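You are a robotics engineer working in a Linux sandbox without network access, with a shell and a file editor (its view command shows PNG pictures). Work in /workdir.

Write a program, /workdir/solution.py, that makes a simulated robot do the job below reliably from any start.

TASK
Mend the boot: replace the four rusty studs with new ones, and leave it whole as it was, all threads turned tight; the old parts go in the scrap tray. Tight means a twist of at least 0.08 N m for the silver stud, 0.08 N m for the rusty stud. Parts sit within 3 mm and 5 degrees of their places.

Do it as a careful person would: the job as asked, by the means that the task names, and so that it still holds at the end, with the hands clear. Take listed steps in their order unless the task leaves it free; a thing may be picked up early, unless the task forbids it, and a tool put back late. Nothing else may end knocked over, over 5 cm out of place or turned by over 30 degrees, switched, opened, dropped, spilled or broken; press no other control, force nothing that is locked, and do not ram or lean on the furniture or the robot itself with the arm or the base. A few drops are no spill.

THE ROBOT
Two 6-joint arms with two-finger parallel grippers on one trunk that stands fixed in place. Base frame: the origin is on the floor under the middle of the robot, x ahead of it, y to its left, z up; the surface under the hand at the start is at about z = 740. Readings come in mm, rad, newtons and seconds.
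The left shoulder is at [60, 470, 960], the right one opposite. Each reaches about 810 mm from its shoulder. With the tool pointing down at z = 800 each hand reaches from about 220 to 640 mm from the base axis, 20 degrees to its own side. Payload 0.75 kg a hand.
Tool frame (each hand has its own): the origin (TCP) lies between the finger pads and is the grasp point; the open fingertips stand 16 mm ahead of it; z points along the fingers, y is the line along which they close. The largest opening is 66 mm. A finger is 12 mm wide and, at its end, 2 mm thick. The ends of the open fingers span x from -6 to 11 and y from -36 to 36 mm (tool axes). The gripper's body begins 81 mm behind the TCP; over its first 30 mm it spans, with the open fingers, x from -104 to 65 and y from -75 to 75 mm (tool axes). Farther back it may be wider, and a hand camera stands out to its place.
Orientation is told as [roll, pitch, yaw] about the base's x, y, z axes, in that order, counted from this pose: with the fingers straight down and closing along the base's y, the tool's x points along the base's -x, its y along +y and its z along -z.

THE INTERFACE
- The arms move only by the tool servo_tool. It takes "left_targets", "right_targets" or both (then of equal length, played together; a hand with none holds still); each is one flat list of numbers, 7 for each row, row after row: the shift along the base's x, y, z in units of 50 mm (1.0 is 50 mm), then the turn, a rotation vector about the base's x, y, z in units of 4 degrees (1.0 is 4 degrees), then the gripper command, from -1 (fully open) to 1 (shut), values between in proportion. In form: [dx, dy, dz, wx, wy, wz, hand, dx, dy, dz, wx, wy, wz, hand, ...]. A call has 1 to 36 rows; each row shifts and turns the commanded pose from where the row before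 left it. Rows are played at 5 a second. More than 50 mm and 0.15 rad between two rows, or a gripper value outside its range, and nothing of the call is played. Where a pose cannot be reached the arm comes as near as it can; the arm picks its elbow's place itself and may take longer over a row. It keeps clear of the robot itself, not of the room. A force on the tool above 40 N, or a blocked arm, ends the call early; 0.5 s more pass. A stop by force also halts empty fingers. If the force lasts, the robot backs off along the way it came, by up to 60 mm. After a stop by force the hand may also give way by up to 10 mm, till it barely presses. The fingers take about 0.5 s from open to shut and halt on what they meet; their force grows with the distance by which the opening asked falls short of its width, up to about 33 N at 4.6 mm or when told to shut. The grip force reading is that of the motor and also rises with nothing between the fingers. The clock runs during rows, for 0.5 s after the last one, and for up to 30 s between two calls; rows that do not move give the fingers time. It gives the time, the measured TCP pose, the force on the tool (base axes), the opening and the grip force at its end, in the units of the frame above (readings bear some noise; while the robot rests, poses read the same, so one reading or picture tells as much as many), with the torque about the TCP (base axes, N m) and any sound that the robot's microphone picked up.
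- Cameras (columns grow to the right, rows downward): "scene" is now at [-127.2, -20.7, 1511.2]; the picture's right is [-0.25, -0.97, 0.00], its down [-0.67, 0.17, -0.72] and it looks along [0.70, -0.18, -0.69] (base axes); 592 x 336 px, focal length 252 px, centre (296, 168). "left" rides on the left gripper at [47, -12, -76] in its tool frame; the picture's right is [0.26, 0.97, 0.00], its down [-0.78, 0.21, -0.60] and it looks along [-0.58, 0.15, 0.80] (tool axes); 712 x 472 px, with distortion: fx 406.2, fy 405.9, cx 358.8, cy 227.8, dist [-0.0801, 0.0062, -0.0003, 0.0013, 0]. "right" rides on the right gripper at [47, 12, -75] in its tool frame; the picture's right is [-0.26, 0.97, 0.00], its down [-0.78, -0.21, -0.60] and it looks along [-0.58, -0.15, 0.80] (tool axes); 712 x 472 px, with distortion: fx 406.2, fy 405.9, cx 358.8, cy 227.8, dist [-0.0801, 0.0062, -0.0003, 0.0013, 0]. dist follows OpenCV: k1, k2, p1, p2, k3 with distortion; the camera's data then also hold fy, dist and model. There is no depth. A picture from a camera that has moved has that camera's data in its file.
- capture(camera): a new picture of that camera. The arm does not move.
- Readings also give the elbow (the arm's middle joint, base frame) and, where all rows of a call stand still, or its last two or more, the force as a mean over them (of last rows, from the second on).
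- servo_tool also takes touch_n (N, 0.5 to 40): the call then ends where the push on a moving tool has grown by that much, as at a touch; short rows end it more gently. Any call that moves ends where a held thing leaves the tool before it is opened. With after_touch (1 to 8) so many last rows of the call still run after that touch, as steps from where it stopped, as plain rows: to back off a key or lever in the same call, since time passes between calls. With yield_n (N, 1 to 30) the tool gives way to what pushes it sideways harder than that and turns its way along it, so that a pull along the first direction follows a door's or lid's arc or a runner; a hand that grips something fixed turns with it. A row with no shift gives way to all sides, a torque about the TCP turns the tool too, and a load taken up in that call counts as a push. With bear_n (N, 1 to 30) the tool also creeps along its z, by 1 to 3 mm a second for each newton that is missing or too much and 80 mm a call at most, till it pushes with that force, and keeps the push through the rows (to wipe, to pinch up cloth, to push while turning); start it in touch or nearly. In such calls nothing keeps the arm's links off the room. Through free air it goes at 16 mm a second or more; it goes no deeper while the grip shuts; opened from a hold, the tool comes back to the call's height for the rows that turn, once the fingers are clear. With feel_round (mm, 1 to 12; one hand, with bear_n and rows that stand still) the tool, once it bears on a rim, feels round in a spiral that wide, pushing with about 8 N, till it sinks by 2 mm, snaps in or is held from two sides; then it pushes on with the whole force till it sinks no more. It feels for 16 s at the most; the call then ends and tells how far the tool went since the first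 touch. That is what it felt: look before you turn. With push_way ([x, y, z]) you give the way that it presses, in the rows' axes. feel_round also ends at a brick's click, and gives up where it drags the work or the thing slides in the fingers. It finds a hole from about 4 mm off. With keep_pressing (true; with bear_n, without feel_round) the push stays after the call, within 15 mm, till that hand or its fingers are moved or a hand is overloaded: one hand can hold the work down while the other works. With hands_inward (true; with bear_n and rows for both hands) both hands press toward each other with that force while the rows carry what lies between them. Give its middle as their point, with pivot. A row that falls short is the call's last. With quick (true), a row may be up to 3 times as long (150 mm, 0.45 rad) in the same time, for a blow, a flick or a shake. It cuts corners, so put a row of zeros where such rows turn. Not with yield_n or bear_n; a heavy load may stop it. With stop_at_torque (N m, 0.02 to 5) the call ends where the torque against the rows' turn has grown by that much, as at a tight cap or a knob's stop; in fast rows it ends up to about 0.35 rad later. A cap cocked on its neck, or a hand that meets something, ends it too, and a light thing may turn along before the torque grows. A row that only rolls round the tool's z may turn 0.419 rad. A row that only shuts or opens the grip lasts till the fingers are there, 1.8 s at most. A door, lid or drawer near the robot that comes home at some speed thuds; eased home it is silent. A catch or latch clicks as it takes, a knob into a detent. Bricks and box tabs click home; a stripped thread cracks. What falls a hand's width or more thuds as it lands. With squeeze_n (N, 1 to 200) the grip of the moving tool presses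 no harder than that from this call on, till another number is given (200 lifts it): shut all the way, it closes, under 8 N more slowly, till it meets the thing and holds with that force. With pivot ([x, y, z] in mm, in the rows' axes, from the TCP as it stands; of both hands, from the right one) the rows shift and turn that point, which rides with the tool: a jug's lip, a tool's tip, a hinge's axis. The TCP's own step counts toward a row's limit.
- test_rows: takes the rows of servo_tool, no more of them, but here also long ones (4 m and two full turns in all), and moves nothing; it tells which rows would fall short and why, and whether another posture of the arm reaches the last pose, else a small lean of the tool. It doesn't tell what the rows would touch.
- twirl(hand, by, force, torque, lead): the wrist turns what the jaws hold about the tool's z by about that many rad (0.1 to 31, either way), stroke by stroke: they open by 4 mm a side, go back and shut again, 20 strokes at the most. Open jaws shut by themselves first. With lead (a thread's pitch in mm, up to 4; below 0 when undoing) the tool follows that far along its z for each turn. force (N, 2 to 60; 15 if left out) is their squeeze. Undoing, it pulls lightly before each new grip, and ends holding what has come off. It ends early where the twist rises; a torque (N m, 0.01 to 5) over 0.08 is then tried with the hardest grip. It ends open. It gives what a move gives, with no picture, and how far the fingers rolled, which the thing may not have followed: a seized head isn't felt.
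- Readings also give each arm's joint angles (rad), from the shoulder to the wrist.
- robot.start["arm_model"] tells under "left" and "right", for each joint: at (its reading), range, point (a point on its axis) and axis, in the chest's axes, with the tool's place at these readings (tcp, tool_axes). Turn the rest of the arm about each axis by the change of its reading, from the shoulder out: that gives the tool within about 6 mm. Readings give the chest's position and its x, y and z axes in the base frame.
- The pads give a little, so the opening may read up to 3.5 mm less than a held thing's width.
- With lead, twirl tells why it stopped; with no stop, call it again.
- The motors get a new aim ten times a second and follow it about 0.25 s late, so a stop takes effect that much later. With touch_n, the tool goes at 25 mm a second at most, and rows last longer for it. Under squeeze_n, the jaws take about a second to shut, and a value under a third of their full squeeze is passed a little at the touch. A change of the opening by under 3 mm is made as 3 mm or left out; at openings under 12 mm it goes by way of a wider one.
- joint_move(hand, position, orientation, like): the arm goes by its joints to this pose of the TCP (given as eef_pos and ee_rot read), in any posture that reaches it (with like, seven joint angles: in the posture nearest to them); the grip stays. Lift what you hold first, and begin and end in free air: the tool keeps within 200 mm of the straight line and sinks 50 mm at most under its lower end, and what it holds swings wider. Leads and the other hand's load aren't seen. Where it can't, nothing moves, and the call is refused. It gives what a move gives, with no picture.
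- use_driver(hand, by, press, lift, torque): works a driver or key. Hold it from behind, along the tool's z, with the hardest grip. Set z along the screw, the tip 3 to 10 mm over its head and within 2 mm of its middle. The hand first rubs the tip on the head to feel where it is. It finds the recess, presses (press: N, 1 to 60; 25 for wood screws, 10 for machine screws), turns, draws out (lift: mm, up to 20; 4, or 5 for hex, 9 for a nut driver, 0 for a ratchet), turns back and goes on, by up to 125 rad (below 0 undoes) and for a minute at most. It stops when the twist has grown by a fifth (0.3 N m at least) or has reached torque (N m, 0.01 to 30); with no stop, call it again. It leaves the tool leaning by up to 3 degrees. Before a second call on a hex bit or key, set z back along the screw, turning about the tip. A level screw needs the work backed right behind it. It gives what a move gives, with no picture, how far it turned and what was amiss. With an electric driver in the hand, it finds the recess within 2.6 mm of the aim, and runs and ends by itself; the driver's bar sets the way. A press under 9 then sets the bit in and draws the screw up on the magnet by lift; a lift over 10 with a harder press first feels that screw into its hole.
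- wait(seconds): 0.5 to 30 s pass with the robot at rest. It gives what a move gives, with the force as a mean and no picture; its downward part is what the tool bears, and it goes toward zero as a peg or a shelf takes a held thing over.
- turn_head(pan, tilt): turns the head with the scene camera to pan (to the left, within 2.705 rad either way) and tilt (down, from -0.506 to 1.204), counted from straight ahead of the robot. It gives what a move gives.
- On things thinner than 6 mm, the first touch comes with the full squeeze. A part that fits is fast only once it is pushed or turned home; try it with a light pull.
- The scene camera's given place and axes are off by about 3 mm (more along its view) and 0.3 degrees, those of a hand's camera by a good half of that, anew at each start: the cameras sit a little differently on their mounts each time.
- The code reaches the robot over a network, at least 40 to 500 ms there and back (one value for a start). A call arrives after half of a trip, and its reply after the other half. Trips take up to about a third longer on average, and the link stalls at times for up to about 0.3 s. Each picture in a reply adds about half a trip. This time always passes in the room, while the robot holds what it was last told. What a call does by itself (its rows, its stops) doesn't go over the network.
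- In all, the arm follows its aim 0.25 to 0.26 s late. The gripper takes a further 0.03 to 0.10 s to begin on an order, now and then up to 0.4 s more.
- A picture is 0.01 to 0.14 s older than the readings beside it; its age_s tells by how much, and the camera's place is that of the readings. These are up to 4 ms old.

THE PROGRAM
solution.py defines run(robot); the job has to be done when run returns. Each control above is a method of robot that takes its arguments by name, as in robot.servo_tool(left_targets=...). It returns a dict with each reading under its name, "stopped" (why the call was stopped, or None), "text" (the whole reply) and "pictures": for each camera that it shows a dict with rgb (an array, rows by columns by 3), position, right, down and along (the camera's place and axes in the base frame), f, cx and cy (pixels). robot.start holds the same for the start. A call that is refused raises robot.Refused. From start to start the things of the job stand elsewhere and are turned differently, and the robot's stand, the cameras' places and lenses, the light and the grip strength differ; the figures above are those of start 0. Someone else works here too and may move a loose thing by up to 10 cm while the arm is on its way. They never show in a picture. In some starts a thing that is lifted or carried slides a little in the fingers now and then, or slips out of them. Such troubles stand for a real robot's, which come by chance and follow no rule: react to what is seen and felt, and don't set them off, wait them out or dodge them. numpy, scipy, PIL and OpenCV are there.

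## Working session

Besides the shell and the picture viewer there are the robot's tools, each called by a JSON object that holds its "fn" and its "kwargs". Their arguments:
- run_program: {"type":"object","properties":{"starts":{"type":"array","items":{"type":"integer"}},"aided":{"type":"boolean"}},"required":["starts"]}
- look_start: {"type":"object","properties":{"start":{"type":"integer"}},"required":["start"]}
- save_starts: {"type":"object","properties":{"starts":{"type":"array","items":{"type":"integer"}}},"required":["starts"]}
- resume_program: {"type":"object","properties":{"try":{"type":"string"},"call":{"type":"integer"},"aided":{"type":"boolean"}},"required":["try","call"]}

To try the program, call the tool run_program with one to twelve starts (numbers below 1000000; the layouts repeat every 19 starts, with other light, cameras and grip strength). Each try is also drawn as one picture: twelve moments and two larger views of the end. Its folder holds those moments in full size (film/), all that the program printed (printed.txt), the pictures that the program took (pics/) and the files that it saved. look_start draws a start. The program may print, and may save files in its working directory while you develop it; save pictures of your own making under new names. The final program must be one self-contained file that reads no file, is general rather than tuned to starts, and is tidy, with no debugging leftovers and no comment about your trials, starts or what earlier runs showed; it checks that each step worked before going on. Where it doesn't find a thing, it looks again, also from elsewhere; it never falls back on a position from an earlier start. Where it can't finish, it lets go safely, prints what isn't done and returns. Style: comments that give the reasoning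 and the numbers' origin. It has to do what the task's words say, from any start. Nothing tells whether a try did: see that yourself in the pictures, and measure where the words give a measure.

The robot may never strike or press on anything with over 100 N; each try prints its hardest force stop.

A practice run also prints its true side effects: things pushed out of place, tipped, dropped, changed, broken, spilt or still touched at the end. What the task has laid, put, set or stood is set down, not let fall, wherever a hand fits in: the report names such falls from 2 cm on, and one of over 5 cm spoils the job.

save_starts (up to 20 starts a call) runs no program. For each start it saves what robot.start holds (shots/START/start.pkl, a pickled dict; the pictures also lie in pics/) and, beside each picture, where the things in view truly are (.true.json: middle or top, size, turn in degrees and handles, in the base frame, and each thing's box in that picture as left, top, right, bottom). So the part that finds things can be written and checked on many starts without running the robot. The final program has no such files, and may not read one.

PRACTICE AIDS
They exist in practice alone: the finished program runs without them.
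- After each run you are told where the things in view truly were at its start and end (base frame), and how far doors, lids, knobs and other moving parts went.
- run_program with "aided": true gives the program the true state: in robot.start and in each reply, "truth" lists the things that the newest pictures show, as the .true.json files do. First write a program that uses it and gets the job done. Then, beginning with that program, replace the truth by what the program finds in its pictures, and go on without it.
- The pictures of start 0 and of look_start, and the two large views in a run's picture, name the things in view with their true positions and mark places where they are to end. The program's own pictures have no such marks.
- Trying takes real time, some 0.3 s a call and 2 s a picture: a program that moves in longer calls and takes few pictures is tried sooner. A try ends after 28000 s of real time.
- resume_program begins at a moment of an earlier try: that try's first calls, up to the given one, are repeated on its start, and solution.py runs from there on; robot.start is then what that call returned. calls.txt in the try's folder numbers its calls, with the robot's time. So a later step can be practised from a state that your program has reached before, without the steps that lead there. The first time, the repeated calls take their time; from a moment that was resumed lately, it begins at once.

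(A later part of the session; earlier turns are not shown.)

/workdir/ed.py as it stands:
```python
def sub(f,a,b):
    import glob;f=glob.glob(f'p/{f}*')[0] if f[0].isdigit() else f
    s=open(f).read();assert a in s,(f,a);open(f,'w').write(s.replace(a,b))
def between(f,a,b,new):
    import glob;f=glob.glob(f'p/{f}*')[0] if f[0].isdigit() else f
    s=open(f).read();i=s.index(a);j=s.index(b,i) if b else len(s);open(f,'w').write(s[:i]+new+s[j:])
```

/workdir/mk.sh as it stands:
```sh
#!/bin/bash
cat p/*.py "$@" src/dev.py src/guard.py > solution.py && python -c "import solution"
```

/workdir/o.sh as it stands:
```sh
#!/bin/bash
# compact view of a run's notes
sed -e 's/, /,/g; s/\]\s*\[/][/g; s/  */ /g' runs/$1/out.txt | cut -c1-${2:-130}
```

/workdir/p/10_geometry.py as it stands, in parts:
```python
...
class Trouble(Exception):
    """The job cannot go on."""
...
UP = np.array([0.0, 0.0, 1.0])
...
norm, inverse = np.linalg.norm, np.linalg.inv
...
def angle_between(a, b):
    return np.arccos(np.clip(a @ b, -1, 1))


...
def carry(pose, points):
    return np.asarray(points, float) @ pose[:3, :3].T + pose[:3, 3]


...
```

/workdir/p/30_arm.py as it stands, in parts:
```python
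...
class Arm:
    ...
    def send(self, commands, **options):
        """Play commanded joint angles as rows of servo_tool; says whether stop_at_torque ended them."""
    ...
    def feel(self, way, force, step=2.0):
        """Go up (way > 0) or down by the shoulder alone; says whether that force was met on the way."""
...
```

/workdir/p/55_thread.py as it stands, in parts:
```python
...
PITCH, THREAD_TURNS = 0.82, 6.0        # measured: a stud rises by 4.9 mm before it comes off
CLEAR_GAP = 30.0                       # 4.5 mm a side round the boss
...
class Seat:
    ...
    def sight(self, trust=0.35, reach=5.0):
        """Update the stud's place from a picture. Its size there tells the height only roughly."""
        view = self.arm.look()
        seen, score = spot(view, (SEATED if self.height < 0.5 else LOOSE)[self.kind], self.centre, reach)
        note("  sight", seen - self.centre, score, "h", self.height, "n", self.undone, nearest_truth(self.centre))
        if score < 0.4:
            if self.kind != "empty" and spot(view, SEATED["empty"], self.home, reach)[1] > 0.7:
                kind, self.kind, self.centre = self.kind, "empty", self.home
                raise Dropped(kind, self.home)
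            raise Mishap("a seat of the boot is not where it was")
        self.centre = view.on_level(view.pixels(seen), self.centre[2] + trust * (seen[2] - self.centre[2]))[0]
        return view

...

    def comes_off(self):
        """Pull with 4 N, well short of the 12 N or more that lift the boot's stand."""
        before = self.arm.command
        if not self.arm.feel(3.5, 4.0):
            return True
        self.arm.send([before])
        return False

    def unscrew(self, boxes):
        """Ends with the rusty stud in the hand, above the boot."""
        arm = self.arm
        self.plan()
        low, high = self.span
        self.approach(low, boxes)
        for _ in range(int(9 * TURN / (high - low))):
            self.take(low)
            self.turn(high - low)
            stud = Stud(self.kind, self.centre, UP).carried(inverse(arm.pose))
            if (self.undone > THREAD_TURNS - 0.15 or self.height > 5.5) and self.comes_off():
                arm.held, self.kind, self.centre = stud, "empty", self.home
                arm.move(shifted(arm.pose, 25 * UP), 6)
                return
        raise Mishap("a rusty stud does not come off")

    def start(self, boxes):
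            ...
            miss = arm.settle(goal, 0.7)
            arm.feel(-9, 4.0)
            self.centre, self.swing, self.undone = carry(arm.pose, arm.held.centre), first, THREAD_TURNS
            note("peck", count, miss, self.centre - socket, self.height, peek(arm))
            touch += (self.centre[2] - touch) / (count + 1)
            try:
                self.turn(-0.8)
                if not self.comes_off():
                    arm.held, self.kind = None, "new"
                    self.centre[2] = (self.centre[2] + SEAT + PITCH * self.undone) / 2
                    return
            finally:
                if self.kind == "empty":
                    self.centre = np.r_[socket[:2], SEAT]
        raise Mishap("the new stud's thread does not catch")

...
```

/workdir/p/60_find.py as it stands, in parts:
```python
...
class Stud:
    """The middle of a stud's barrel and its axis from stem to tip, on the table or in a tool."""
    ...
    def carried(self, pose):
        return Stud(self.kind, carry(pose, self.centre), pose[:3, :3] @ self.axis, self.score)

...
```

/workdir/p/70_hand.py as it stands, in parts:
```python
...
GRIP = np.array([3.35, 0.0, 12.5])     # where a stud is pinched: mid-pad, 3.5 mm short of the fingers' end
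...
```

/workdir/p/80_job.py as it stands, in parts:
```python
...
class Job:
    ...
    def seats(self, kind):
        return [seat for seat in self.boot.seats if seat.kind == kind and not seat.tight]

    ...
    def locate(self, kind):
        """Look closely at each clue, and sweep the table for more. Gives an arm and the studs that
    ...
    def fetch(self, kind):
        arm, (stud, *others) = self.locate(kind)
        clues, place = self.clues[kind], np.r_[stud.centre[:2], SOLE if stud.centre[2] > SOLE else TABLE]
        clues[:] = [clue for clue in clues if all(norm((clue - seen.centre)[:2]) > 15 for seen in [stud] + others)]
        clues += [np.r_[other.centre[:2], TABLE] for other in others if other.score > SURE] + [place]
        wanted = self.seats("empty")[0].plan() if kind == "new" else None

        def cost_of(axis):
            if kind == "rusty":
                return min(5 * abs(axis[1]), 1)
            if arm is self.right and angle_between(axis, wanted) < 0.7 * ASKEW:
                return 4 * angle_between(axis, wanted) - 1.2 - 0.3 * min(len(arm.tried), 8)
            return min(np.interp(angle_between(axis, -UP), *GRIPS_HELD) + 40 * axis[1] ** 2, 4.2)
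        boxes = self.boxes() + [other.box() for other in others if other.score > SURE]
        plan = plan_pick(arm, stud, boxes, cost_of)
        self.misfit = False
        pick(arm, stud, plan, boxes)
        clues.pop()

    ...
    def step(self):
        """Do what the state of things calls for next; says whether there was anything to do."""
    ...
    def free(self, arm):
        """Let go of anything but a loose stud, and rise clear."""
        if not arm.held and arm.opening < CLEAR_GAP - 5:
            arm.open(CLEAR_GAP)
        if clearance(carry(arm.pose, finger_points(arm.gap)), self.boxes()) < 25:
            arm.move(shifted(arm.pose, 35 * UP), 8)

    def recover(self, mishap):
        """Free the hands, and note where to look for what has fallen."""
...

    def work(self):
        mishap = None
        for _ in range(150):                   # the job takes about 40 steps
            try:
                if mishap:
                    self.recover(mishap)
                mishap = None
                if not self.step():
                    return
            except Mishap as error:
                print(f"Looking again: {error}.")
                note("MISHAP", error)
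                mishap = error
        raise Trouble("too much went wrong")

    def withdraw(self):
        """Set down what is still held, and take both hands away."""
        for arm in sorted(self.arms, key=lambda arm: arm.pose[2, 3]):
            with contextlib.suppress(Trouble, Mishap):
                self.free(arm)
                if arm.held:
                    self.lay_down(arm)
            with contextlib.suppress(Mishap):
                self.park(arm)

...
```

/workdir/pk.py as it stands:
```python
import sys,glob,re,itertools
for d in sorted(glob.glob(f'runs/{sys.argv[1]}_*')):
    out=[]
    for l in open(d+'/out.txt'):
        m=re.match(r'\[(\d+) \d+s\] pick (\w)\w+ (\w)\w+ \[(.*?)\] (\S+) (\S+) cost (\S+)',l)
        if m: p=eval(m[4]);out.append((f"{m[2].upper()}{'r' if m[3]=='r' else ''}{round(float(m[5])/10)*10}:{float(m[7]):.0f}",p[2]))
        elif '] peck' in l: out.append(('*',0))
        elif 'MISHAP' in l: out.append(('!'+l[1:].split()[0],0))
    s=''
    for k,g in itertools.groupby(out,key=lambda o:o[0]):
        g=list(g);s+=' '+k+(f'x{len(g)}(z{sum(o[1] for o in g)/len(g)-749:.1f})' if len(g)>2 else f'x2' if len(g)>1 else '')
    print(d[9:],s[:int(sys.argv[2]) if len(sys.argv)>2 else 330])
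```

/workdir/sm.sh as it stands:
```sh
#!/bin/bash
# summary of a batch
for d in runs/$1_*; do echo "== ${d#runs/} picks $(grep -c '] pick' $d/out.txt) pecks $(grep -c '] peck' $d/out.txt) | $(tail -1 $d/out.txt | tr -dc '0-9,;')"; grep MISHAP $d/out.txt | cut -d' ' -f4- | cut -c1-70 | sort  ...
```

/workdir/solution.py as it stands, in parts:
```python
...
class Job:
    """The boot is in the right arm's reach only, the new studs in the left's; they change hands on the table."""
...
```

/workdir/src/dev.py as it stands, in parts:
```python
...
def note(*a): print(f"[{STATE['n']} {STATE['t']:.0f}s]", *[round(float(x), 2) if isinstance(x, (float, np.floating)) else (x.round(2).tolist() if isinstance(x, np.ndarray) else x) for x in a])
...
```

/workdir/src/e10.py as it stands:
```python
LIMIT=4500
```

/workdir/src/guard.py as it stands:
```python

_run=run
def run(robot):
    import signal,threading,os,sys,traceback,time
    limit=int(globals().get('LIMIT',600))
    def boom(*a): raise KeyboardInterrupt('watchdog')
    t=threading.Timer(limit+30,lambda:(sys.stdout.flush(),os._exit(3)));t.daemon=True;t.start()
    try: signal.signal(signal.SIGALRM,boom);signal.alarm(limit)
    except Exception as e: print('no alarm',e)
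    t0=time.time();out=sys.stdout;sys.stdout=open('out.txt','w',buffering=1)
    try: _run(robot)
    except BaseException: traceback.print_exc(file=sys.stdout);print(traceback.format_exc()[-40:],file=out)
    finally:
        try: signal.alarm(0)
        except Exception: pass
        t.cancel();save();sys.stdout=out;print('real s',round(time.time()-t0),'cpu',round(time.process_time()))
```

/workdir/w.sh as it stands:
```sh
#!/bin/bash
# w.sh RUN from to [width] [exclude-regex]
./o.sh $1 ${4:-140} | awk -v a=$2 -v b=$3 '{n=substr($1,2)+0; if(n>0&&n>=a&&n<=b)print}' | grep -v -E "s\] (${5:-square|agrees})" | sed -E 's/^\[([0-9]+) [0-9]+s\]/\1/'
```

```bash
cd /workdir && rm -rf p_old1 && cp -r p p_old4 && python - <<'E'
from ed import *
between('55','    def comes_off(self):','    def unscrew','''    def comes_off(self):
        """Pull at the gripped stud, and note whether it belongs to the hand or to the boot now.

        4 N is well short of the 12 N or more that lift the boot's stand."""
        arm, before = self.arm, self.arm.command
        stud = arm.held or Stud(self.kind, self.centre, UP).carried(inverse(arm.pose))
        if not arm.feel(3.5, 4.0):
            arm.held, self.kind, self.centre, self.undone = stud, "empty", self.home, THREAD_TURNS
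            return True
        arm.held, self.kind = None, stud.kind
        arm.send([before])
        return False

    def just_caught(self, kind):
        self.kind, self.centre, self.undone = kind, self.home + PITCH * THREAD_TURNS * UP, THREAD_TURNS

''')
sub('55','''            stud = Stud(self.kind, self.centre, UP).carried(inverse(arm.pose))
            if (self.undone > THREAD_TURNS - 0.15 or self.height > 5.5) and self.comes_off():
                arm.held, self.kind, self.centre = stud, "empty", self.home
''','''            if (self.undone > THREAD_TURNS - 0.15 or self.height > 5.5) and self.comes_off():
''')
sub('55','''                    arm.held, self.kind = None, "new"
''','')
sub('55','''                kind, self.kind, self.centre = self.kind, "empty", self.home
''','''                kind, self.kind, self.centre, self.undone = self.kind, "empty", self.home, THREAD_TURNS
''')
sub('80','''        if not arm.held and arm.opening < CLEAR_GAP - 5:
''','''        for seat in self.boot.seats if arm is self.right and arm.opening == 0 and arm.gap > 12 else []:
            # At the thread's start a stud may be loose and fall, or be fast and take the boot along.
            if seat.undone > THREAD_TURNS - 0.7 and norm(carry(arm.pose, GRIP) - seat.centre) < 15 and not seat.comes_off():
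                seat.just_caught(seat.kind)
        if not arm.held and arm.opening < CLEAR_GAP - 5:
''')
sub('80','''        arm, (stud, *others) = self.locate(kind)
''','''        arm, (stud, *others) = self.locate(kind)
        for seat in self.seats("empty"):
            if norm(stud.centre - seat.home) < 15 and angle_between(stud.axis, UP) < 0.15:
                return seat.just_caught(kind)  # it has stayed in the socket
''')
between('80','    def work(self):','    def withdraw','''    def work(self):
        mishap, patience = None, 25
        for _ in range(150):                   # the job takes about 40 steps
            try:
                if mishap:
                    self.recover(mishap)
                mishap = None
                if not self.step():
                    return
            except Mishap as error:
                note("MISHAP", error)
                mishap, patience = error, patience - (3 if "force" in str(error) else 1)
                if patience < 0:
                    break
                print(f"Looking again: {error}.")
        raise Trouble("too much went wrong")

''')
E
grep -n "arm.opening\b\|self.opening" p/*.py | cut -c1-150; cat p/40_calib.py | head -90
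```

```text
p/30_arm.py:21:        self.opening, self.held = FULL_GAP, None                # held: a loose stud, in the tool's axes
p/30_arm.py:124:        rows, last, grip = [], self.forward(self.command), 1 - 2 * self.opening / FULL_GAP
p/30_arm.py:206:        self.opening = opening
p/30_arm.py:210:        self.opening = 0
p/35_room.py:38:    start, hand = arm.pose, np.vstack([finger_points(max(arm.gap, arm.opening)), BODY])
p/35_room.py:68:            if not arm.held and arm.opening < FULL_GAP:
p/55_thread.py:73:        arm.opening, self.swing = CLEAR_GAP, swing
p/55_thread.py:82:        if arm.opening == 0:
p/55_thread.py:83:            arm.opening = CLEAR_GAP
p/55_thread.py:199:        if arm.opening:
p/70_hand.py:60:    cost, goal, arm.opening = plan
p/80_job.py:257:        for seat in self.boot.seats if arm is self.right and arm.opening == 0 and arm.gap > 12 else []:
p/80_job.py:261:        if not arm.held and arm.opening < CLEAR_GAP - 5:
# ---------------------------------------------------------------------------- calibration
class Survey:
    """Fits an arm's joint offsets, and the places of some marks of known height, to their pixels."""
    # How far each offset (rad) and the height (mm) may be off; the task names 2 to 6 degrees in all.
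    # The waist's offset only turns this arm's whole map, so it is left alone.
    DOUBT = np.array([0.0, 0.006, 0.006, 0.07, 0.07, 0.07, 5.0])

    def __init__(self, arm, marks):
        self.arm, self.marks, self.sightings = arm, np.array(marks), []

    def add(self, view, indices, pixels):
        if len(indices):
            self.sightings.append((view, list(indices), np.array(pixels)))

    def match(self, view, pixels):
        """Pair fresh pixels with the marks by the common shift that brings most of them together."""
        if len(pixels) < 2:
            return
        apart = view.on_level(pixels, self.marks[0, 2])[:, None] - self.marks
        shift = max(apart.reshape(-1, 3), key=lambda s: (norm(apart - s, axis=2) < 15).sum() - norm(s) / 40)
        found, indices = np.nonzero(norm(apart - shift, axis=2) < 15)
        if len(found) >= 2:
            self.add(view, indices, np.array(pixels)[found])

    def solve(self):
        """Gives the typical miss in pixels."""
        def misses(x):
            self.arm.offsets, self.arm.rise = x[:6] * self.DOUBT[:6], x[6] * self.DOUBT[6]
            self.marks[:, :2] = before + x[7:].reshape(-1, 2)
            seen = [(view.pixels(self.marks[indices]) - pixels).ravel() for view, indices, pixels in self.sightings]
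            return np.concatenate([0.5 * x[:7], 0.001 * x[7:]] + seen)
        before = self.marks[:, :2].copy()
        guess = np.r_[np.r_[self.arm.offsets, self.arm.rise] / (self.DOUBT + 1e-12), np.zeros(before.size)]
        best = least_squares(misses, guess, loss="soft_l1", max_nfev=30, ftol=1e-4, x_scale=1).x
        return np.median(abs(misses(best)[len(best):]))


ANYTHING = [box((550, -200), 0, 330, 800, SEAT + 25)]      # nothing on the table stands higher
# The beam that carries both arms, and their turrets.
TRUNK = [box((0, 0), 0, 185, 650, TABLE + 85)] + [box((60, y), 0, 90, 90, 1000) for y in (-470, 470)]

# (distance, tilt, roll, side lean): pictures from all round, so that every wrist joint's offset shows.
ROUND_TRIP = ((220, -0.4, 0.5, 0), (200, -0.1, 1.5, 0.3), (230, 0.3, 2.6, 0), (220, 0.2, 0, 0.3),
              (200, -0.2, -0.6, -0.3), (200, 0.1, -1.6, -0.3), (240, 0.4, -2.6, 0))


def calibrate(view, find_marks, height, boxes):
    """Calibrate an arm on the marks that this first view shows; gives the marks and all views."""
    arm, views, spots = view.arm, [view], find_marks(view)
    survey = Survey(arm, view.on_level(spots, height))
    survey.match(view, spots)
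    for station in ROUND_TRIP:
        view = look_at(arm, survey.marks.mean(0), boxes, *station)
        if view is not None:
            views.append(view)
            survey.match(view, find_marks(view))
            survey.solve()
    arm.mount = np.median([fit_mount(view) for view in views], axis=0)
    miss = survey.solve()
    note("calibrate", arm.side, miss, np.degrees(arm.offsets), arm.rise, survey.marks[:, :2], [len(s[1]) for s in survey.sightings])
    if miss > 1.5 or abs(arm.rise) > 15:       # a sound fit is good to a fraction of a pixel
        arm.offsets, arm.rise = np.zeros(6), 0.0
        raise Mishap(f"the pictures of the {arm.side} hand do not agree")
    return survey.marks, views


def rust_spots(view, height):
    """Pixels at the middle of each stud-sized patch of rust at this height."""
    spots, eye = [], view.camera[:3, 3]
    for blob in blobs(cv2.morphologyEx(view.rust, cv2.MORPH_CLOSE, np.ones((3, 3))), 40):
        point = view.on_level(blob.mean(0), height)[0]
        scale = (point - eye) @ view.camera[:3, 2] / view.lens[0, 0]
        short, long = 4 * scale * np.sqrt(np.linalg.eigvalsh(np.cov(blob.T)))
        if short > 11 and long < 28 and view.shows(point, 11) > 0.9:
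            spots.append(blob.mean(0))
    return spots
```

```bash
cd /workdir
./mk.sh src/e10.py && (python -m pyflakes solution.py 2>&1 | head -5)
```

```text
python3.13: No module named pyflakes
```

{"fn": "run_program", "kwargs": {"starts": [72,76,78,79,84,85,89,90,91,92,93,94], "aided": true}}

```text
start 72: the program ran to its end; ended at 3008 s after 1285 calls; force stops 0; side effects: none; picture: runs/028_start72/film.png
truly, at the start (base frame, mm): football boot middle [588.0, -245.0, 803.0], turned 168.0 degrees; silver stud middle [632.0, 264.0, 750.0], turned -98.0 degrees; silver stud middle [577.0, -214.0, 871.0], turned 168.0 degrees; silver stud middle [507.0, 103.0, 750.0], turned 106.0 degrees; silver stud middle [544.0, 275.0, 758.0], turned 91.0 degrees; silver stud middle [518.0, -260.0, 871.0], turned 168.0 degrees; rusty stud middle [680.0, -240.0, 871.0], turned 168.0 degrees; rusty stud middle [671.0, -285.0, 871.0], turned 168.0 degrees; rusty stud middle [565.0, -269.0, 871.0], turned 168.0 degrees; rusty stud middle [529.0, -203.0, 871.0], turned 168.0 degrees; scrap top [470.0, 15.0, 744.0], turned -62.0 degrees; scrap tray middle [470.0, 15.0, 755.0], turned -62.0 degrees; green stud block middle [539.0, 211.0, 749.0], turned -81.0 degrees
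truly, at the end (base frame, mm): football boot middle [582.0, -258.0, 803.0], turned 157.0 degrees; silver stud middle [577.0, -225.0, 871.0], turned 157.0 degrees; silver stud middle [555.0, -277.0, 871.0], turned 20.0 degrees; rusty stud middle [467.0, 4.0, 753.0], turned 123.0 degrees; rusty stud middle [435.0, 38.0, 754.0], turned 27.0 degrees; rusty stud middle [480.0, 41.0, 753.0], turned -85.0 degrees; rusty stud middle [498.0, 1.0, 753.0], turned -112.0 degrees; scrap top [470.0, 13.0, 744.0], turned -63.0 degrees; green stud block middle [539.0, 211.0, 749.0], turned -81.0 degrees
real s 3142 cpu 101

start 76: the program ran to its end; ended at 1846 s after 1020 calls; force stops 0; side effects: none; picture: runs/028_start76/film.png
truly, at the start (base frame, mm): football boot middle [573.0, -343.0, 803.0], turned -172.0 degrees; silver stud middle [702.0, 125.0, 750.0], turned 106.0 degrees; silver stud middle [522.0, 102.0, 758.0], turned -76.0 degrees; silver stud middle [551.0, -318.0, 871.0], turned -172.0 degrees; silver stud middle [696.0, 189.0, 750.0], turned 131.0 degrees; silver stud middle [511.0, -381.0, 871.0], turned -172.0 degrees; rusty stud middle [658.0, -308.0, 871.0], turned -172.0 degrees; rusty stud middle [664.0, -353.0, 871.0], turned -172.0 degrees; rusty stud middle [559.0, -373.0, 871.0], turned -172.0 degrees; rusty stud middle [503.0, -323.0, 871.0], turned -172.0 degrees; scrap top [595.0, -50.0, 744.0], turned -31.0 degrees; scrap tray middle [595.0, -50.0, 755.0], turned -31.0 degrees; green stud block middle [585.0, 160.0, 749.0], turned -90.0 degrees
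truly, at the end (base frame, mm): football boot middle [569.0, -341.0, 803.0], turned -172.0 degrees; silver stud middle [499.0, -321.0, 871.0], turned -96.0 degrees; silver stud middle [547.0, -315.0, 871.0], turned -172.0 degrees; silver stud middle [555.0, -371.0, 871.0], turned 108.0 degrees; silver stud middle [660.0, -351.0, 871.0], turned -104.0 degrees; silver stud middle [507.0, -378.0, 871.0], turned -172.0 degrees; scrap top [592.0, -54.0, 744.0], turned -32.0 degrees
real s 2185 cpu 93

start 78: the program ran to its end; ended at 1844 s after 984 calls; force stops 0; side effects: none; picture: runs/028_start78/film.png
truly, at the start (base frame, mm): football boot middle [493.0, -245.0, 803.0], turned -151.0 degrees; silver stud middle [469.0, 101.0, 758.0], turned -170.0 degrees; silver stud middle [456.0, 149.0, 751.0], turned 76.0 degrees; silver stud middle [463.0, -230.0, 871.0], turned -151.0 degrees; silver stud middle [647.0, 200.0, 750.0], turned 123.0 degrees; silver stud middle [523.0, 66.0, 750.0], turned -95.0 degrees; silver stud middle [448.0, -303.0, 871.0], turned -151.0 degrees; rusty stud middle [582.0, -223.0, 871.0], turned -151.0 degrees; rusty stud middle [490.0, -279.0, 871.0], turned -151.0 degrees; rusty stud middle [420.0, -252.0, 871.0], turned -151.0 degrees; scrap top [532.0, -24.0, 744.0], turned -81.0 degrees; scrap tray middle [532.0, -24.0, 755.0], turned -81.0 degrees; green stud block middle [535.0, 160.0, 749.0], turned -90.0 degrees
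truly, at the end (base frame, mm): football boot middle [492.0, -244.0, 803.0], turned -152.0 degrees; silver stud middle [582.0, -222.0, 871.0], turned -144.0 degrees; silver stud middle [420.0, -249.0, 871.0], turned -171.0 degrees; silver stud middle [560.0, -181.0, 871.0], turned 35.0 degrees; rusty stud middle [509.0, -1.0, 753.0], turned 34.0 degrees; rusty stud middle [531.0, -30.0, 753.0], turned 29.0 degrees; rusty stud middle [557.0, -12.0, 753.0], turned -60.0 degrees; rusty stud middle [504.0, -44.0, 753.0], turned -74.0 degrees; scrap top [532.0, -21.0, 744.0], turned -81.0 degrees
real s 2153 cpu 91

start 79: the program ran to its end; ended at 2278 s after 1193 calls; force stops 0; side effects: none; picture: runs/028_start79/film.png
truly, at the start (base frame, mm): football boot middle [484.0, -104.0, 803.0], turned -146.0 degrees; silver stud middle [601.0, 198.0, 749.0], turned -169.0 degrees; silver stud middle [454.0, -91.0, 871.0], turned -146.0 degrees; silver stud middle [509.0, 220.0, 749.0], turned 125.0 degrees; silver stud middle [669.0, 426.0, 749.0], turned -93.0 degrees; silver stud middle [445.0, -165.0, 871.0], turned -146.0 degrees; rusty stud middle [546.0, -36.0, 871.0], turned -146.0 degrees; rusty stud middle [571.0, -74.0, 871.0], turned -146.0 degrees; rusty stud middle [485.0, -138.0, 871.0], turned -146.0 degrees; rusty stud middle [413.0, -117.0, 871.0], turned -146.0 degrees; scrap top [605.0, 117.0, 744.0], turned -97.0 degrees
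truly, at the end (base frame, mm): football boot middle [482.0, -116.0, 803.0], turned -153.0 degrees; rusty stud middle [562.0, 132.0, 754.0], turned -165.0 degrees; rusty stud middle [580.0, 119.0, 753.0], turned -48.0 degrees; rusty stud middle [607.0, 112.0, 753.0], turned -138.0 degrees; rusty stud middle [608.0, 150.0, 754.0], turned -153.0 degrees; scrap top [611.0, 116.0, 744.0], turned -97.0 degrees; green stud block middle [616.0, 315.0, 749.0], turned -83.0 degrees
real s 2610 cpu 140

start 84: the program ran to its end; ended at 1925 s after 928 calls; force stops 0; side effects: none; picture: runs/028_start84/film.png
truly, at the start (base frame, mm): football boot middle [474.0, -281.0, 803.0], turned 180.0 degrees; silver stud middle [659.0, 64.0, 749.0], turned 116.0 degrees; silver stud middle [662.0, 165.0, 749.0], turned -95.0 degrees; silver stud middle [457.0, -253.0, 871.0], turned 180.0 degrees; silver stud middle [571.0, 29.0, 750.0], turned 133.0 degrees; silver stud middle [409.0, 113.0, 749.0], turned -139.0 degrees; silver stud middle [408.0, -310.0, 871.0], turned 180.0 degrees; rusty stud middle [564.0, -259.0, 871.0], turned 180.0 degrees; rusty stud middle [563.0, -305.0, 871.0], turned 180.0 degrees; rusty stud middle [456.0, -309.0, 871.0], turned 180.0 degrees; rusty stud middle [408.0, -252.0, 871.0], turned 180.0 degrees; scrap top [571.0, -70.0, 744.0], turned 114.0 degrees; green stud block middle [535.0, 110.0, 749.0], turned -90.0 degrees; scrap tray middle [571.0, -70.0, 755.0], turned 114.0 degrees
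truly, at the end (base frame, mm): football boot middle [481.0, -285.0, 803.0], turned 176.0 degrees; silver stud middle [417.0, -251.0, 871.0], turned 71.0 degrees; silver stud middle [571.0, -269.0, 871.0], turned 95.0 degrees; silver stud middle [412.0, -308.0, 871.0], turned 176.0 degrees; scrap top [572.0, -68.0, 744.0], turned 114.0 degrees
real s 1937 cpu 84

start 85: the program ran to its end; ended at 1680 s after 905 calls; force stops 0; side effects: none; picture: runs/028_start85/film.png
truly, at the start (base frame, mm): football boot middle [560.0, -325.0, 803.0], turned -109.0 degrees; silver stud middle [528.0, -332.0, 871.0], turned -109.0 degrees; silver stud middle [647.0, 208.0, 750.0], turned -64.0 degrees; silver stud middle [480.0, 135.0, 758.0], turned -148.0 degrees; silver stud middle [565.0, -397.0, 871.0], turned -109.0 degrees; rusty stud middle [568.0, -233.0, 871.0], turned -109.0 degrees; rusty stud middle [612.0, -248.0, 871.0], turned -109.0 degrees; rusty stud middle [581.0, -351.0, 871.0], turned -109.0 degrees; rusty stud middle [511.0, -378.0, 871.0], turned -109.0 degrees; scrap top [543.0, -59.0, 744.0], turned 149.0 degrees; scrap tray middle [543.0, -59.0, 755.0], turned 149.0 degrees; green stud block middle [535.0, 160.0, 749.0], turned -90.0 degrees
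truly, at the end (base frame, mm): football boot middle [559.0, -322.0, 803.0], turned -110.0 degrees; silver stud middle [579.0, -349.0, 871.0], turned 139.0 degrees; silver stud middle [509.0, -375.0, 871.0], turned 108.0 degrees; silver stud middle [568.0, -231.0, 871.0], turned 93.0 degrees; silver stud middle [563.0, -395.0, 871.0], turned -110.0 degrees; scrap top [543.0, -46.0, 744.0], turned 149.0 degrees
real s 1928 cpu 76

start 89: the program ran to its end; ended at 2056 s after 997 calls; force stops 0; side effects: none; picture: runs/028_start89/film.png
truly, at the start (base frame, mm): football boot middle [454.0, -190.0, 803.0], turned -164.0 degrees; silver stud middle [465.0, 233.0, 758.0], turned 7.0 degrees; silver stud middle [429.0, -168.0, 871.0], turned -164.0 degrees; silver stud middle [649.0, 249.0, 749.0], turned -84.0 degrees; silver stud middle [566.0, 193.0, 762.0], turned -85.0 degrees; silver stud middle [398.0, -237.0, 871.0], turned -164.0 degrees; rusty stud middle [533.0, -143.0, 871.0], turned -164.0 degrees; rusty stud middle [546.0, -187.0, 871.0], turned -164.0 degrees; rusty stud middle [444.0, -222.0, 871.0], turned -164.0 degrees; rusty stud middle [382.0, -181.0, 871.0], turned -164.0 degrees; scrap top [603.0, 35.0, 744.0], turned -109.0 degrees; green stud block middle [532.0, 217.0, 749.0], turned -85.0 degrees; scrap tray middle [603.0, 35.0, 755.0], turned -109.0 degrees
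truly, at the end (base frame, mm): football boot middle [431.0, -190.0, 803.0], turned -170.0 degrees; silver stud middle [418.0, -221.0, 871.0], turned 126.0 degrees; silver stud middle [371.0, -230.0, 871.0], turned -169.0 degrees; rusty stud middle [559.0, 13.0, 754.0], turned -15.0 degrees; rusty stud middle [586.0, 26.0, 753.0], turned -98.0 degrees; rusty stud middle [554.0, 81.0, 754.0], turned -145.0 degrees; rusty stud middle [592.0, 65.0, 754.0], turned -105.0 degrees; scrap top [594.0, 39.0, 744.0], turned -109.0 degrees; green stud block middle [532.0, 217.0, 749.0], turned -85.0 degrees
real s 2136 cpu 107

start 90: the program ran to its end; ended at 2163 s after 1061 calls; force stops 0; side effects: none; picture: runs/028_start90/film.png
truly, at the start (base frame, mm): football boot middle [562.0, -241.0, 803.0], turned 123.0 degrees; silver stud middle [658.0, 231.0, 750.0], turned -99.0 degrees; silver stud middle [496.0, 100.0, 749.0], turned 174.0 degrees; silver stud middle [575.0, -211.0, 871.0], turned 123.0 degrees; silver stud middle [624.0, 200.0, 750.0], turned -51.0 degrees; silver stud middle [501.0, -202.0, 871.0], turned 123.0 degrees; rusty stud middle [630.0, -303.0, 871.0], turned 123.0 degrees; rusty stud middle [592.0, -328.0, 871.0], turned 123.0 degrees; rusty stud middle [528.0, -242.0, 871.0], turned 123.0 degrees; rusty stud middle [549.0, -170.0, 871.0], turned 123.0 degrees; scrap top [518.0, -6.0, 744.0], turned -89.0 degrees; scrap tray middle [518.0, -6.0, 755.0], turned -89.0 degrees; green stud block middle [537.0, 209.0, 749.0], turned -96.0 degrees
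truly, at the end (base frame, mm): football boot middle [548.0, -248.0, 803.0], turned 117.0 degrees; silver stud middle [515.0, -245.0, 871.0], turned -64.0 degrees; silver stud middle [565.0, -219.0, 871.0], turned 117.0 degrees; silver stud middle [544.0, -176.0, 871.0], turned 123.0 degrees; silver stud middle [492.0, -202.0, 871.0], turned 117.0 degrees; rusty stud middle [511.0, -10.0, 753.0], turned 82.0 degrees; rusty stud middle [499.0, 31.0, 753.0], turned 33.0 degrees; rusty stud middle [471.0, -28.0, 753.0], turned 93.0 degrees; rusty stud middle [532.0, -7.0, 753.0], turned 103.0 degrees; scrap top [519.0, -5.0, 744.0], turned -89.0 degrees; green stud block middle [537.0, 209.0, 749.0], turned -96.0 degrees
real s 2415 cpu 103

start 91: the program ran to its end; ended at 3877 s after 1910 calls; force stops 1, the hardest at 52 N; side effects: none; picture: runs/028_start91/film.png
truly, at the start (base frame, mm): football boot middle [588.0, -245.0, 803.0], turned 168.0 degrees; silver stud middle [442.0, 226.0, 749.0], turned -79.0 degrees; silver stud middle [632.0, 264.0, 750.0], turned -98.0 degrees; silver stud middle [577.0, -214.0, 871.0], turned 168.0 degrees; silver stud middle [507.0, 103.0, 750.0], turned 106.0 degrees; silver stud middle [544.0, 275.0, 758.0], turned 91.0 degrees; silver stud middle [518.0, -260.0, 871.0], turned 168.0 degrees; rusty stud middle [680.0, -240.0, 871.0], turned 168.0 degrees; rusty stud middle [671.0, -285.0, 871.0], turned 168.0 degrees; rusty stud middle [565.0, -269.0, 871.0], turned 168.0 degrees; rusty stud middle [529.0, -203.0, 871.0], turned 168.0 degrees; scrap top [470.0, 15.0, 744.0], turned -62.0 degrees; scrap tray middle [470.0, 15.0, 755.0], turned -62.0 degrees; green stud block middle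 [539.0, 211.0, 749.0], turned -81.0 degrees
truly, at the end (base frame, mm): football boot middle [571.0, -251.0, 803.0], turned 157.0 degrees; scrap top [473.0, 18.0, 744.0], turned -63.0 degrees; green stud block middle [539.0, 211.0, 749.0], turned -81.0 degrees
real s 3953 cpu 380

start 92: the program ran to its end; ended at 2264 s after 1165 calls; force stops 0; side effects: none; picture: runs/028_start92/film.png
truly, at the start (base frame, mm): football boot middle [600.0, -252.0, 803.0], turned -152.0 degrees; silver stud middle [455.0, 105.0, 750.0], turned 120.0 degrees; silver stud middle [448.0, 253.0, 749.0], turned 16.0 degrees; silver stud middle [571.0, -235.0, 871.0], turned -152.0 degrees; silver stud middle [515.0, 103.0, 750.0], turned -112.0 degrees; silver stud middle [501.0, 338.0, 749.0], turned 173.0 degrees; silver stud middle [555.0, -308.0, 871.0], turned -152.0 degrees; rusty stud middle [668.0, -190.0, 871.0], turned -152.0 degrees; rusty stud middle [690.0, -231.0, 871.0], turned -152.0 degrees; rusty stud middle [597.0, -285.0, 871.0], turned -152.0 degrees; rusty stud middle [528.0, -257.0, 871.0], turned -152.0 degrees; scrap top [571.0, 16.0, 744.0], turned -94.0 degrees; scrap tray middle [571.0, 16.0, 755.0], turned -94.0 degrees; green stud block middle [527.0, 212.0, 749.0], turned -91.0 degrees
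truly, at the end (base frame, mm): football boot middle [599.0, -262.0, 803.0], turned -159.0 degrees; silver stud middle [573.0, -243.0, 871.0], turned -159.0 degrees; silver stud middle [674.0, -208.0, 871.0], turned 71.0 degrees; rusty stud middle [537.0, 50.0, 754.0], turned -115.0 degrees; rusty stud middle [549.0, 20.0, 754.0], turned -107.0 degrees; rusty stud middle [596.0, -5.0, 753.0], turned 46.0 degrees; rusty stud middle [555.0, -7.0, 753.0], turned -22.0 degrees; scrap top [575.0, 10.0, 744.0], turned -92.0 degrees; green stud block middle [527.0, 212.0, 749.0], turned -91.0 degrees
real s 2879 cpu 87

start 93: the program ran to its end; ended at 2435 s after 1135 calls; force stops 1, the hardest at 40 N; side effects: none; picture: runs/028_start93/film.png
truly, at the start (base frame, mm): football boot middle [580.0, -276.0, 803.0], turned -161.0 degrees; silver stud middle [586.0, 214.0, 758.0], turned 180.0 degrees; silver stud middle [542.0, 224.0, 750.0], turned -142.0 degrees; silver stud middle [554.0, -255.0, 871.0], turned -161.0 degrees; silver stud middle [583.0, 87.0, 758.0], turned -83.0 degrees; silver stud middle [485.0, 174.0, 758.0], turned 40.0 degrees; silver stud middle [526.0, -325.0, 871.0], turned -161.0 degrees; rusty stud middle [657.0, -225.0, 871.0], turned -161.0 degrees; rusty stud middle [672.0, -269.0, 871.0], turned -161.0 degrees; rusty stud middle [572.0, -308.0, 871.0], turned -161.0 degrees; rusty stud middle [508.0, -270.0, 871.0], turned -161.0 degrees; scrap top [595.0, -39.0, 744.0], turned -26.0 degrees; green stud block middle [541.0, 149.0, 749.0], turned -89.0 degrees
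truly, at the end (base frame, mm): football boot middle [580.0, -286.0, 803.0], turned -172.0 degrees; silver stud middle [510.0, -268.0, 871.0], turned -32.0 degrees; silver stud middle [672.0, -296.0, 871.0], turned 10.0 degrees; silver stud middle [558.0, -261.0, 871.0], turned -171.0 degrees; scrap top [600.0, -42.0, 744.0], turned -26.0 degrees
real s 2909 cpu 87

start 94: the program ran to its end; ended at 2530 s after 1069 calls; force stops 0; side effects: none; picture: runs/028_start94/film.png
truly, at the start (base frame, mm): football boot middle [593.0, -303.0, 803.0], turned 136.0 degrees; silver stud middle [615.0, 142.0, 749.0], turned 62.0 degrees; silver stud middle [413.0, 198.0, 749.0], turned 55.0 degrees; silver stud middle [600.0, -271.0, 871.0], turned 136.0 degrees; silver stud middle [642.0, 246.0, 750.0], turned -2.0 degrees; silver stud middle [525.0, -278.0, 871.0], turned 136.0 degrees; rusty stud middle [673.0, -349.0, 871.0], turned 136.0 degrees; rusty stud middle [642.0, -382.0, 871.0], turned 136.0 degrees; rusty stud middle [561.0, -311.0, 871.0], turned 136.0 degrees; rusty stud middle [565.0, -236.0, 871.0], turned 136.0 degrees; scrap top [512.0, -52.0, 744.0], turned -58.0 degrees; scrap tray middle [512.0, -52.0, 755.0], turned -58.0 degrees; green stud block middle [535.0, 160.0, 749.0], turned -90.0 degrees
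truly, at the end (base frame, mm): football boot middle [579.0, -317.0, 803.0], turned 125.0 degrees; silver stud middle [565.0, -246.0, 871.0], turned -40.0 degrees; silver stud middle [546.0, -318.0, 871.0], turned 142.0 degrees; silver stud middle [611.0, -403.0, 871.0], turned -26.0 degrees; silver stud middle [649.0, -377.0, 871.0], turned 72.0 degrees; rusty stud middle [513.0, -57.0, 753.0], turned 112.0 degrees; rusty stud middle [481.0, -46.0, 753.0], turned -96.0 degrees; scrap top [515.0, -42.0, 744.0], turned -58.0 degrees
real s 2792 cpu 80
```

```bash
cd /workdir; ./sm.sh 028; python pk.py 028 | cut -c1-260
```

```text
== 028_start72 picks 9 pecks 4 | 4,0;0;4,0,0
 1 a new stud does not get tight
 2 the tray has been moved
== 028_start76 picks 9 pecks 4 | 4,0;0;4,0,0
== 028_start78 picks 10 pecks 4 | 4,0;0;4,0,0
 1 the tray has been moved
== 028_start79 picks 12 pecks 4 | 4,0;0;4,0,0
== 028_start84 picks 10 pecks 4 | 4,0;0;4,0,0
 1 the tray has been moved
== 028_start85 picks 8 pecks 4 | 4,0;0;4,0,0
 1 the tray has been moved
== 028_start89 picks 10 pecks 4 | 4,0;0;4,0,0
== 028_start90 picks 10 pecks 4 | 4,0;0;4,0,0
 1 the missing rusty stud lies in the tray after all
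== 028_start91 picks 7 pecks 3 | 3,0;1;4,0,0
 1 a new stud does not get tight
 1 stopped in row 4 (right hand): the force on the tool passed its limit 
 1 the fingers did not get round a stud
 1 the tray has been moved
== 028_start92 picks 8 pecks 4 | 4,0;0;4,0,0
== 028_start93 picks 9 pecks 4 | 4,0;0;4,0,0
 1 stopped in row 2 (right hand): the force on the tool passed its limit 
== 028_start94 picks 8 pecks 4 | 4,0;0;4,0,0
 1 stopped in row 30 (right hand): the held thing left the tool; the comm
start72  L0:1 R40:-1 * L120:2 !562 R40:-1 * L90:2 R40:-1 * L180:3 R120:2 !1073 R40:-1 * !1224
start76  L0:1 R40:-1 * L180:3 R90:1 R40:-1 * L0:1 R40:-1 * L120:6 R40:-1 *
start78  L0:1 R40:-1 * L120:4 R90:1 !431 R40:-1 * L120:2 R40:-1 * L170:4 R90:1 R40:-1 *
start79  Lr40:0 L40:1 R40:-1 * Lr40:0 L120:2 R40:-1 * Lr40:0 L90:2 R40:1 * Lr40:0 L90:1 R40:-0 *
start84  L40:1 R40:-1 * L90:2 !372 R40:-1 * L90:8 R90:1 R40:-1 * L180:4 R120:2 R40:-1 *
start85  L40:2 R40:-1 * L0:1 R40:-1 * L90:2 !598 R40:-1 * L120:2 R40:-1 *
start89  L0:2 R40:-1 * L90:2 R40:-1 * Lr40:0 L0:1 R40:-1 * Lr40:0 L90:2 R40:-1 *
start90  L0:1 R40:-1 * L180:3 R120:2 R90:1 R40:-2 * L90:2 R40:-1 * !904 L120:2 R40:-1 *
start91  L0:1 R40:-1 * L120:2 !537 R40:-1 * L90:2 R40:-1 * !934 !1325 L180:4 !1345
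start92  L40:1 R40:-1 * L120:2 R40:-1 * L40:1 R40:-1 * L120:2 R40:-1 *
start93  L0:1 R40:-1 !229 R40:-1 * L0:1 R40:-1 * L0:1 R40:-1 * L0:1 R40:-1 *
start94  L120:2 R40:-1 * L120:2 R40:-1 * L40:3 R40:-1 * L90:2 R40:-1 * !1032
```

```bash
cd /workdir && ./w.sh 028_start91 1300 1420 170 "square|agrees|feel" | head -30; echo; ./w.sh 028_start91 900 945 120 "square|agrees|feel|sight" | head -40; tail -3 runs/028_start91/out.txt
```

```text
1302 survey right new [300.0,-291.0,740.0] 280 [1298,1300,1302]
1308 survey right new [490.0,-486.0,740.0] 280 [1304,1306,1308]
1314 survey right new [680.0,-486.0,740.0] 280 [1310,1312,1314]
1320 survey right new [300.0,-486.0,740.0] 280 [1316,1318,1320] ([313.0,-651.0,747.0],79,0.43)
1325 STOP servo_tool stopped in row 4 (right hand): the force on the tool passed its limit at 52 N (the readings are from after the stop); the commanded pose is n
1325 MISHAP stopped in row 4 (right hand): the force on the tool passed its limit at 52 N (the readings are from after the stop); the commanded pose is now the me
1334 survey left new [535.0,188.0,740.0] 280 [1330,1332,1334] ([501.0,94.0,751.0],179,0.98)
1340 survey left new [501.0,94.0,740.0] 150 [1336,1338,1340] ([502.0,93.0,749.0],179,1.17)
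1340 pick left new [501.8,92.85,748.98] 179.33 1.17 cost 3.61 axis [0.62,0.01,0.79] up [-0.61,0.0,-0.79] ('s',[511,106,750],103,180)
1343 aim [-0.29,0.75,0.0] 1.13 True
1345 no grip 18.8 25.7 [13.94,-7.56,25.67] 16.28
1345 MISHAP the fingers did not get round a stud
1353 survey left new [502.0,93.0,740.0] 150 [1349,1351,1353]
1359 survey left new [502.0,93.0,740.0] 280 [1355,1357,1359] ([501.0,93.0,750.0],179,1.27)
1365 survey left new [501.0,93.0,740.0] 150 [1361,1363,1365]
1371 survey left new [490.0,97.0,740.0] 280 [1367,1369,1371]
1377 survey left new [680.0,97.0,740.0] 280 [1373,1375,1377] ([503.0,95.0,751.0],179,1.11)
1383 survey left new [503.0,95.0,740.0] 150 [1379,1381,1383]
1391 survey right new [490.0,-97.0,740.0] 280 [1387,1389,1391]
1399 survey left new [490.0,291.0,740.0] 280 [1395,1397,1399]
1405 survey left new [500.0,100.0,740.0] 190 [1401,1403,1405] ([475.0,158.0,751.0],4,0.45)
1411 survey left new [475.0,158.0,740.0] 150 [1407,1409,1411]
1417 survey left new [500.0,0.0,740.0] 190 [1413,1415,1417] ([413.0,7.0,752.0],121,0.66)

904 take 1.37 16.8 [-0.04,0.16,0.53]
905 turn -2.4 [0.06,0.94,-4.65][3.0,1.5,4.8] 0.1 16.8
910 take 1.4 16.8 [1.11,0.11,-0.71]
911 STOP servo_tool stopped in row 17 (right hand): the torque grew by the amount asked; the commanded pose is n
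911 turn -1.06 [0.71,1.01,-1.76][-1.2,-1.2,0.2] -0.16 16.8
913 approach new [521.76,-202.53,870.14] 533.63 0.89 [-160.43,160.43]
922 take 1.65 16.8 [0.28,-0.28,-1.23]
923 turn -1.0 [1.73,0.54,-1.76][0.9,-0.9,2.7] 0.2 16.8
926 take 1.35 16.8 [0.36,0.12,0.46]
927 STOP servo_tool stopped in row 29 (right hand): the torque grew by the amount asked; the commanded pose is n
927 turn -2.06 [1.77,-0.51,-1.76][0.6,0.0,2.5] -0.12 16.4
929 approach new [520.8,-200.85,870.0] 533.65 0.89 [-160.43,160.43]
934 MISHAP a new stud does not get tight
938 locate [1.2,0.83,1.19,1.16][[-14.0,14.0],[1.0,-1.0],[-15.0,11.0],[-14.0,11.0]]
938 approach new [522.03,-201.81,870.0] 534.23 0.89 [-160.43,160.43]
[1909 3874s] survey right new [300.0, -400.0, 740.0] 190 [1905, 1907, 1909]
Not finished: a new stud was not found.
New studs tight: 3, not tight: 0; empty seats: 1; rusty studs in the tray: 4, on the boot: 0, elsewhere: 0.
```

```bash
cd /workdir && ./w.sh 028_start94 1020 1050 150 "square|agrees|feel" | head -30; ./w.sh 028_start93 222 232 150 | head -20
```

```text
1021 sight [-0.08,-0.12,1.4] 0.84 h -1.0 n 0.2 ('s',[561,-322,871],-135,0)
1022 take 1.31 16.5 [0.39,-0.15,-0.67]
1023 turn -2.4 [0.31,-2.31,-3.2][-2.5,-1.3,3.7] 0.31 16.8
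1025 sight [-1.4,0.19,-0.24] 0.91 h -0.82 n -0.18 ('s',[560,-321,871],150,0)
1026 take 1.11 16.8 [-0.51,-0.18,0.15]
1027 turn -2.4 [-1.37,-4.32,-5.77][-9.3,-3.5,0.2] 0.24 16.5
1029 sight [-5.83,2.21,-0.36] 0.76 h -1.0 n -0.56 ('s',[554,-320,871],147,0)
1031 take 1.49 16.8 [-0.24,0.03,-0.17]
1032 STOP servo_tool stopped in row 30 (right hand): the held thing left the tool; the commanded pose is now the measured one
1032 MISHAP stopped in row 30 (right hand): the held thing left the tool; the commanded pose is now the measured one
1038 locate [1.18,0.53,1.1,1.02][[-9.0,-0.0],[-7.0,-0.0],[-30.0,-9.0],[-26.0,-14.0]]
1038 approach new [554.61,-323.88,869.87] 515.74 0.89 [-160.43,160.43]
1040 sight [1.15,1.59,1.0] 0.86 h -1.13 n -0.56 ('s',[546,-318,871],142,0)
1043 sight [-0.14,-0.63,0.77] 0.76 h -1.13 n -0.56 ('s',[546,-318,871],142,0)
1045 take 1.18 16.8 [0.66,0.56,0.82]
1046 STOP servo_tool stopped in row 22 (right hand): the torque grew by the amount asked; the commanded pose is now the measured one
1046 turn -1.49 [0.93,0.63,-0.87][-4.4,-1.0,-0.2] -0.1 16.5
1048 approach new [554.99,-322.69,870.0] 516.44 0.89 [-160.43,160.43]
229 STOP servo_tool stopped in row 2 (right hand): the force on the tool passed its limit at 40 N (the readings are from after the stop); the c
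229 MISHAP stopped in row 2 (right hand): the force on the tool passed its limit at 40 N (the readings are from after the stop); the commanded 
230 feel 2.0 [0.1,-0.1,0.1] -1.14 16.8
231 feel 4.0 [0.35,0.01,2.03] -1.14 16.8
232 feel 6.0 [0.53,0.11,4.77] -1.29 16.8
```

```bash
cd /workdir && ./w.sh 028_start91 1180 1300 200 "square|agrees|feel|sight|take|turn" | head -30; ./w.sh 028_start91 0 1180 250 | grep "survey left new"; cat fl.py crop.py; python fl.py 028_start91 1340 1347 left
```

```text
1184 survey left new [300.0,291.0,740.0] 280 [1180,1182,1184]
1190 survey left new [300.0,97.0,740.0] 280 [1186,1188,1190]
1196 survey left new [490.0,486.0,740.0] 280 [1192,1194,1196]
1204 survey right new [490.0,-97.0,740.0] 280 [1200,1202,1204]
1212 survey left new [680.0,486.0,740.0] 280 [1208,1210,1212]
1220 survey right new [680.0,-97.0,740.0] 280 [1216,1218,1220]
1228 survey left new [300.0,486.0,740.0] 280 [1224,1226,1228]
1236 survey right new [300.0,-97.0,740.0] 280 [1232,1234,1236] ([405.0,13.0,748.0],39,0.56) ([417.0,-15.0,752.0],43,0.46)
1242 survey right new [405.0,13.0,740.0] 150 [1238,1240,1242]
1248 survey right new [417.0,-15.0,740.0] 150 [1244,1246,1248]
1256 survey left new [490.0,680.0,740.0] 280 [1252,1254,1256]
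1264 survey right new [490.0,-291.0,740.0] 280 [1260,1262,1264]
1272 survey left new [680.0,680.0,740.0] 280 [1268,1270,1272]
1280 survey right new [680.0,-291.0,740.0] 280 [1276,1278,1280]
1288 survey left new [300.0,680.0,740.0] 280 [1284,1286,1288] ([315.0,597.0,750.0],102,0.43)
1294 survey left new [315.0,597.0,740.0] 150 [1290,1292,1294]
208 survey left new [537.0,197.0,740.0] 280 [204,206,208] ([539.0,261.0,759.0],3,0.96) ([626.0,247.0,751.0],124,0.75) ([470.0,247.0,756.0],87,0.47)
214 survey left new [539.0,261.0,740.0] 150 [210,212,214] ([539.0,261.0,757.0],1,1.04)
524 survey left new [626.0,247.0,740.0] 150 [520,522,524] ([627.0,247.0,748.0],120,1.0)
773 survey left new [470.0,247.0,740.0] 150 [769,771,773] ([436.0,214.0,748.0],89,0.88)
1040 survey left new [537.0,197.0,740.0] 280 [1036,1038,1040] ([469.0,247.0,757.0],86,0.46)
1046 survey left new [469.0,247.0,740.0] 150 [1042,1044,1046]
1052 survey left new [490.0,291.0,740.0] 280 [1048,1050,1052] ([475.0,169.0,755.0],92,0.46)
1058 survey left new [475.0,169.0,740.0] 150 [1054,1056,1058]
1064 survey left new [490.0,97.0,740.0] 280 [1060,1062,1064] ([501.0,94.0,751.0],179,1.28)
1070 survey left new [501.0,94.0,740.0] 150 [1066,1068,1070]
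1076 survey left new [680.0,291.0,740.0] 280 [1072,1074,1076]
1082 survey left new [680.0,97.0,740.0] 280 [1078,1080,1082] ([506.0,99.0,751.0],17,0.47)
1088 survey left new [506.0,99.0,740.0] 150 [1084,1086,1088]
1094 survey left new [500.0,200.0,740.0] 190 [1090,1092,1094]
1100 survey left new [600.0,200.0,740.0] 190 [1096,1098,1100]
1106 survey left new [500.0,100.0,740.0] 190 [1102,1104,1106] ([475.0,158.0,751.0],5,0.43) ([584.0,144.0,753.0],36,0.42)
1112 survey left new [475.0,158.0,740.0] 150 [1108,1110,1112] ([502.0,96.0,747.0],11,0.47)
1118 survey left new [584.0,144.0,740.0] 150 [1114,1116,1118]
1124 survey left new [500.0,300.0,740.0] 190 [1120,1122,1124]
1130 survey left new [600.0,100.0,740.0] 190 [1126,1128,1130]
1136 survey left new [600.0,300.0,740.0] 190 [1132,1134,1136]
1142 survey left new [400.0,200.0,740.0] 190 [1138,1140,1142]
1148 survey left new [700.0,200.0,740.0] 190 [1144,1146,1148]
1154 survey left new [400.0,100.0,740.0] 190 [1150,1152,1154]
1160 survey left new [400.0,300.0,740.0] 190 [1156,1158,1160] ([457.0,249.0,758.0],94,0.45)
1166 survey left new [457.0,249.0,740.0] 150 [1162,1164,1166]
1172 survey left new [700.0,100.0,740.0] 190 [1168,1170,1172]
1178 survey left new [700.0,300.0,740.0] 190 [1174,1176,1178]
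import pickle,numpy as np,sys
np.set_printoptions(precision=1,suppress=True,linewidth=170)
L=pickle.load(open(f'runs/{sys.argv[1]}/log.pkl','rb'));side=sys.argv[4] if len(sys.argv)>4 else 'right'
for e in L:
    if int(sys.argv[2])<=e['n']<=int(sys.argv[3]) and e['call']!='capture':
        r=e['r'];print(e['n'],list(e['kw'].values())[0],r[side+'_eef_pos'],'F',r[side+'_wrist_force'],r[side+'_wrist_torque'],r[side+'_finger_gap'],(e['want']-e['q'])*1000 if 'q' in e else '')
"crop.py [full] run n n ... : close-ups between the fingers"
exec(open('off.py').read())
ims=[];lab=[];full=False
for n in sys.argv[1:]:
    if n=='full': full=True;continue
    if '_' in n: R=Run(n);continue
    n=min(R.cap,key=lambda k:abs(k-int(n)));im=cv2.imread(R.cap[n][1]);im=im if full else im[70:300,230:490]
    ims.append((255*(im/255.)**.6).astype(np.uint8)[::-1,::-1]);lab.append(n)
mont(ims,cols=3 if full else 4,scale=.66 if full else 1.3,labels=lab)
1341 11 [506.6, 110.0, 792.2] F [-0.6, -0.1, 1.4] [0.1, 0.05, -0.11] 25.7 [ 0.4 -3.8 -3.9 -4.5 -5.1  0.7]
1342 7 [509.9, 109.1, 776.4] F [-8.6, 4.8, 3.1] [0.08, 0.08, -0.07] 25.7 [ 0.6 -2.3  9.2 -1.1 -5.  -1.7]
1344 6 [512.4, 108.5, 770.3] F [0.1, 1.5, 8.7] [0.01, 0.27, -0.13] 25.7 [  4.   10.7   8.2 -11.7  -3.7  -5.6]
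1345 10 [513.9, 106.5, 769.4] F [-3.4, 3.7, 18.3] [-0.01, 0.3, -0.01] 25.7 [  6.9  24.    0.9 -27.2   0.2  -8.9]
1346 8 [511.3, 103.2, 803.4] F [11.0, -4.9, -4.0] [0.03, -0.09, 0.03] 25.7 [-6.8 -2.4  1.8 -1.9 -2.7  2.3]
1347 13 [516.5, 144.0, 793.0] F [2.2, -0.7, 1.7] [0.04, 0.1, 0.04] 25.7 [ 0.2 -1.5 -5.3 -0.6  7.8 -2.3]
```

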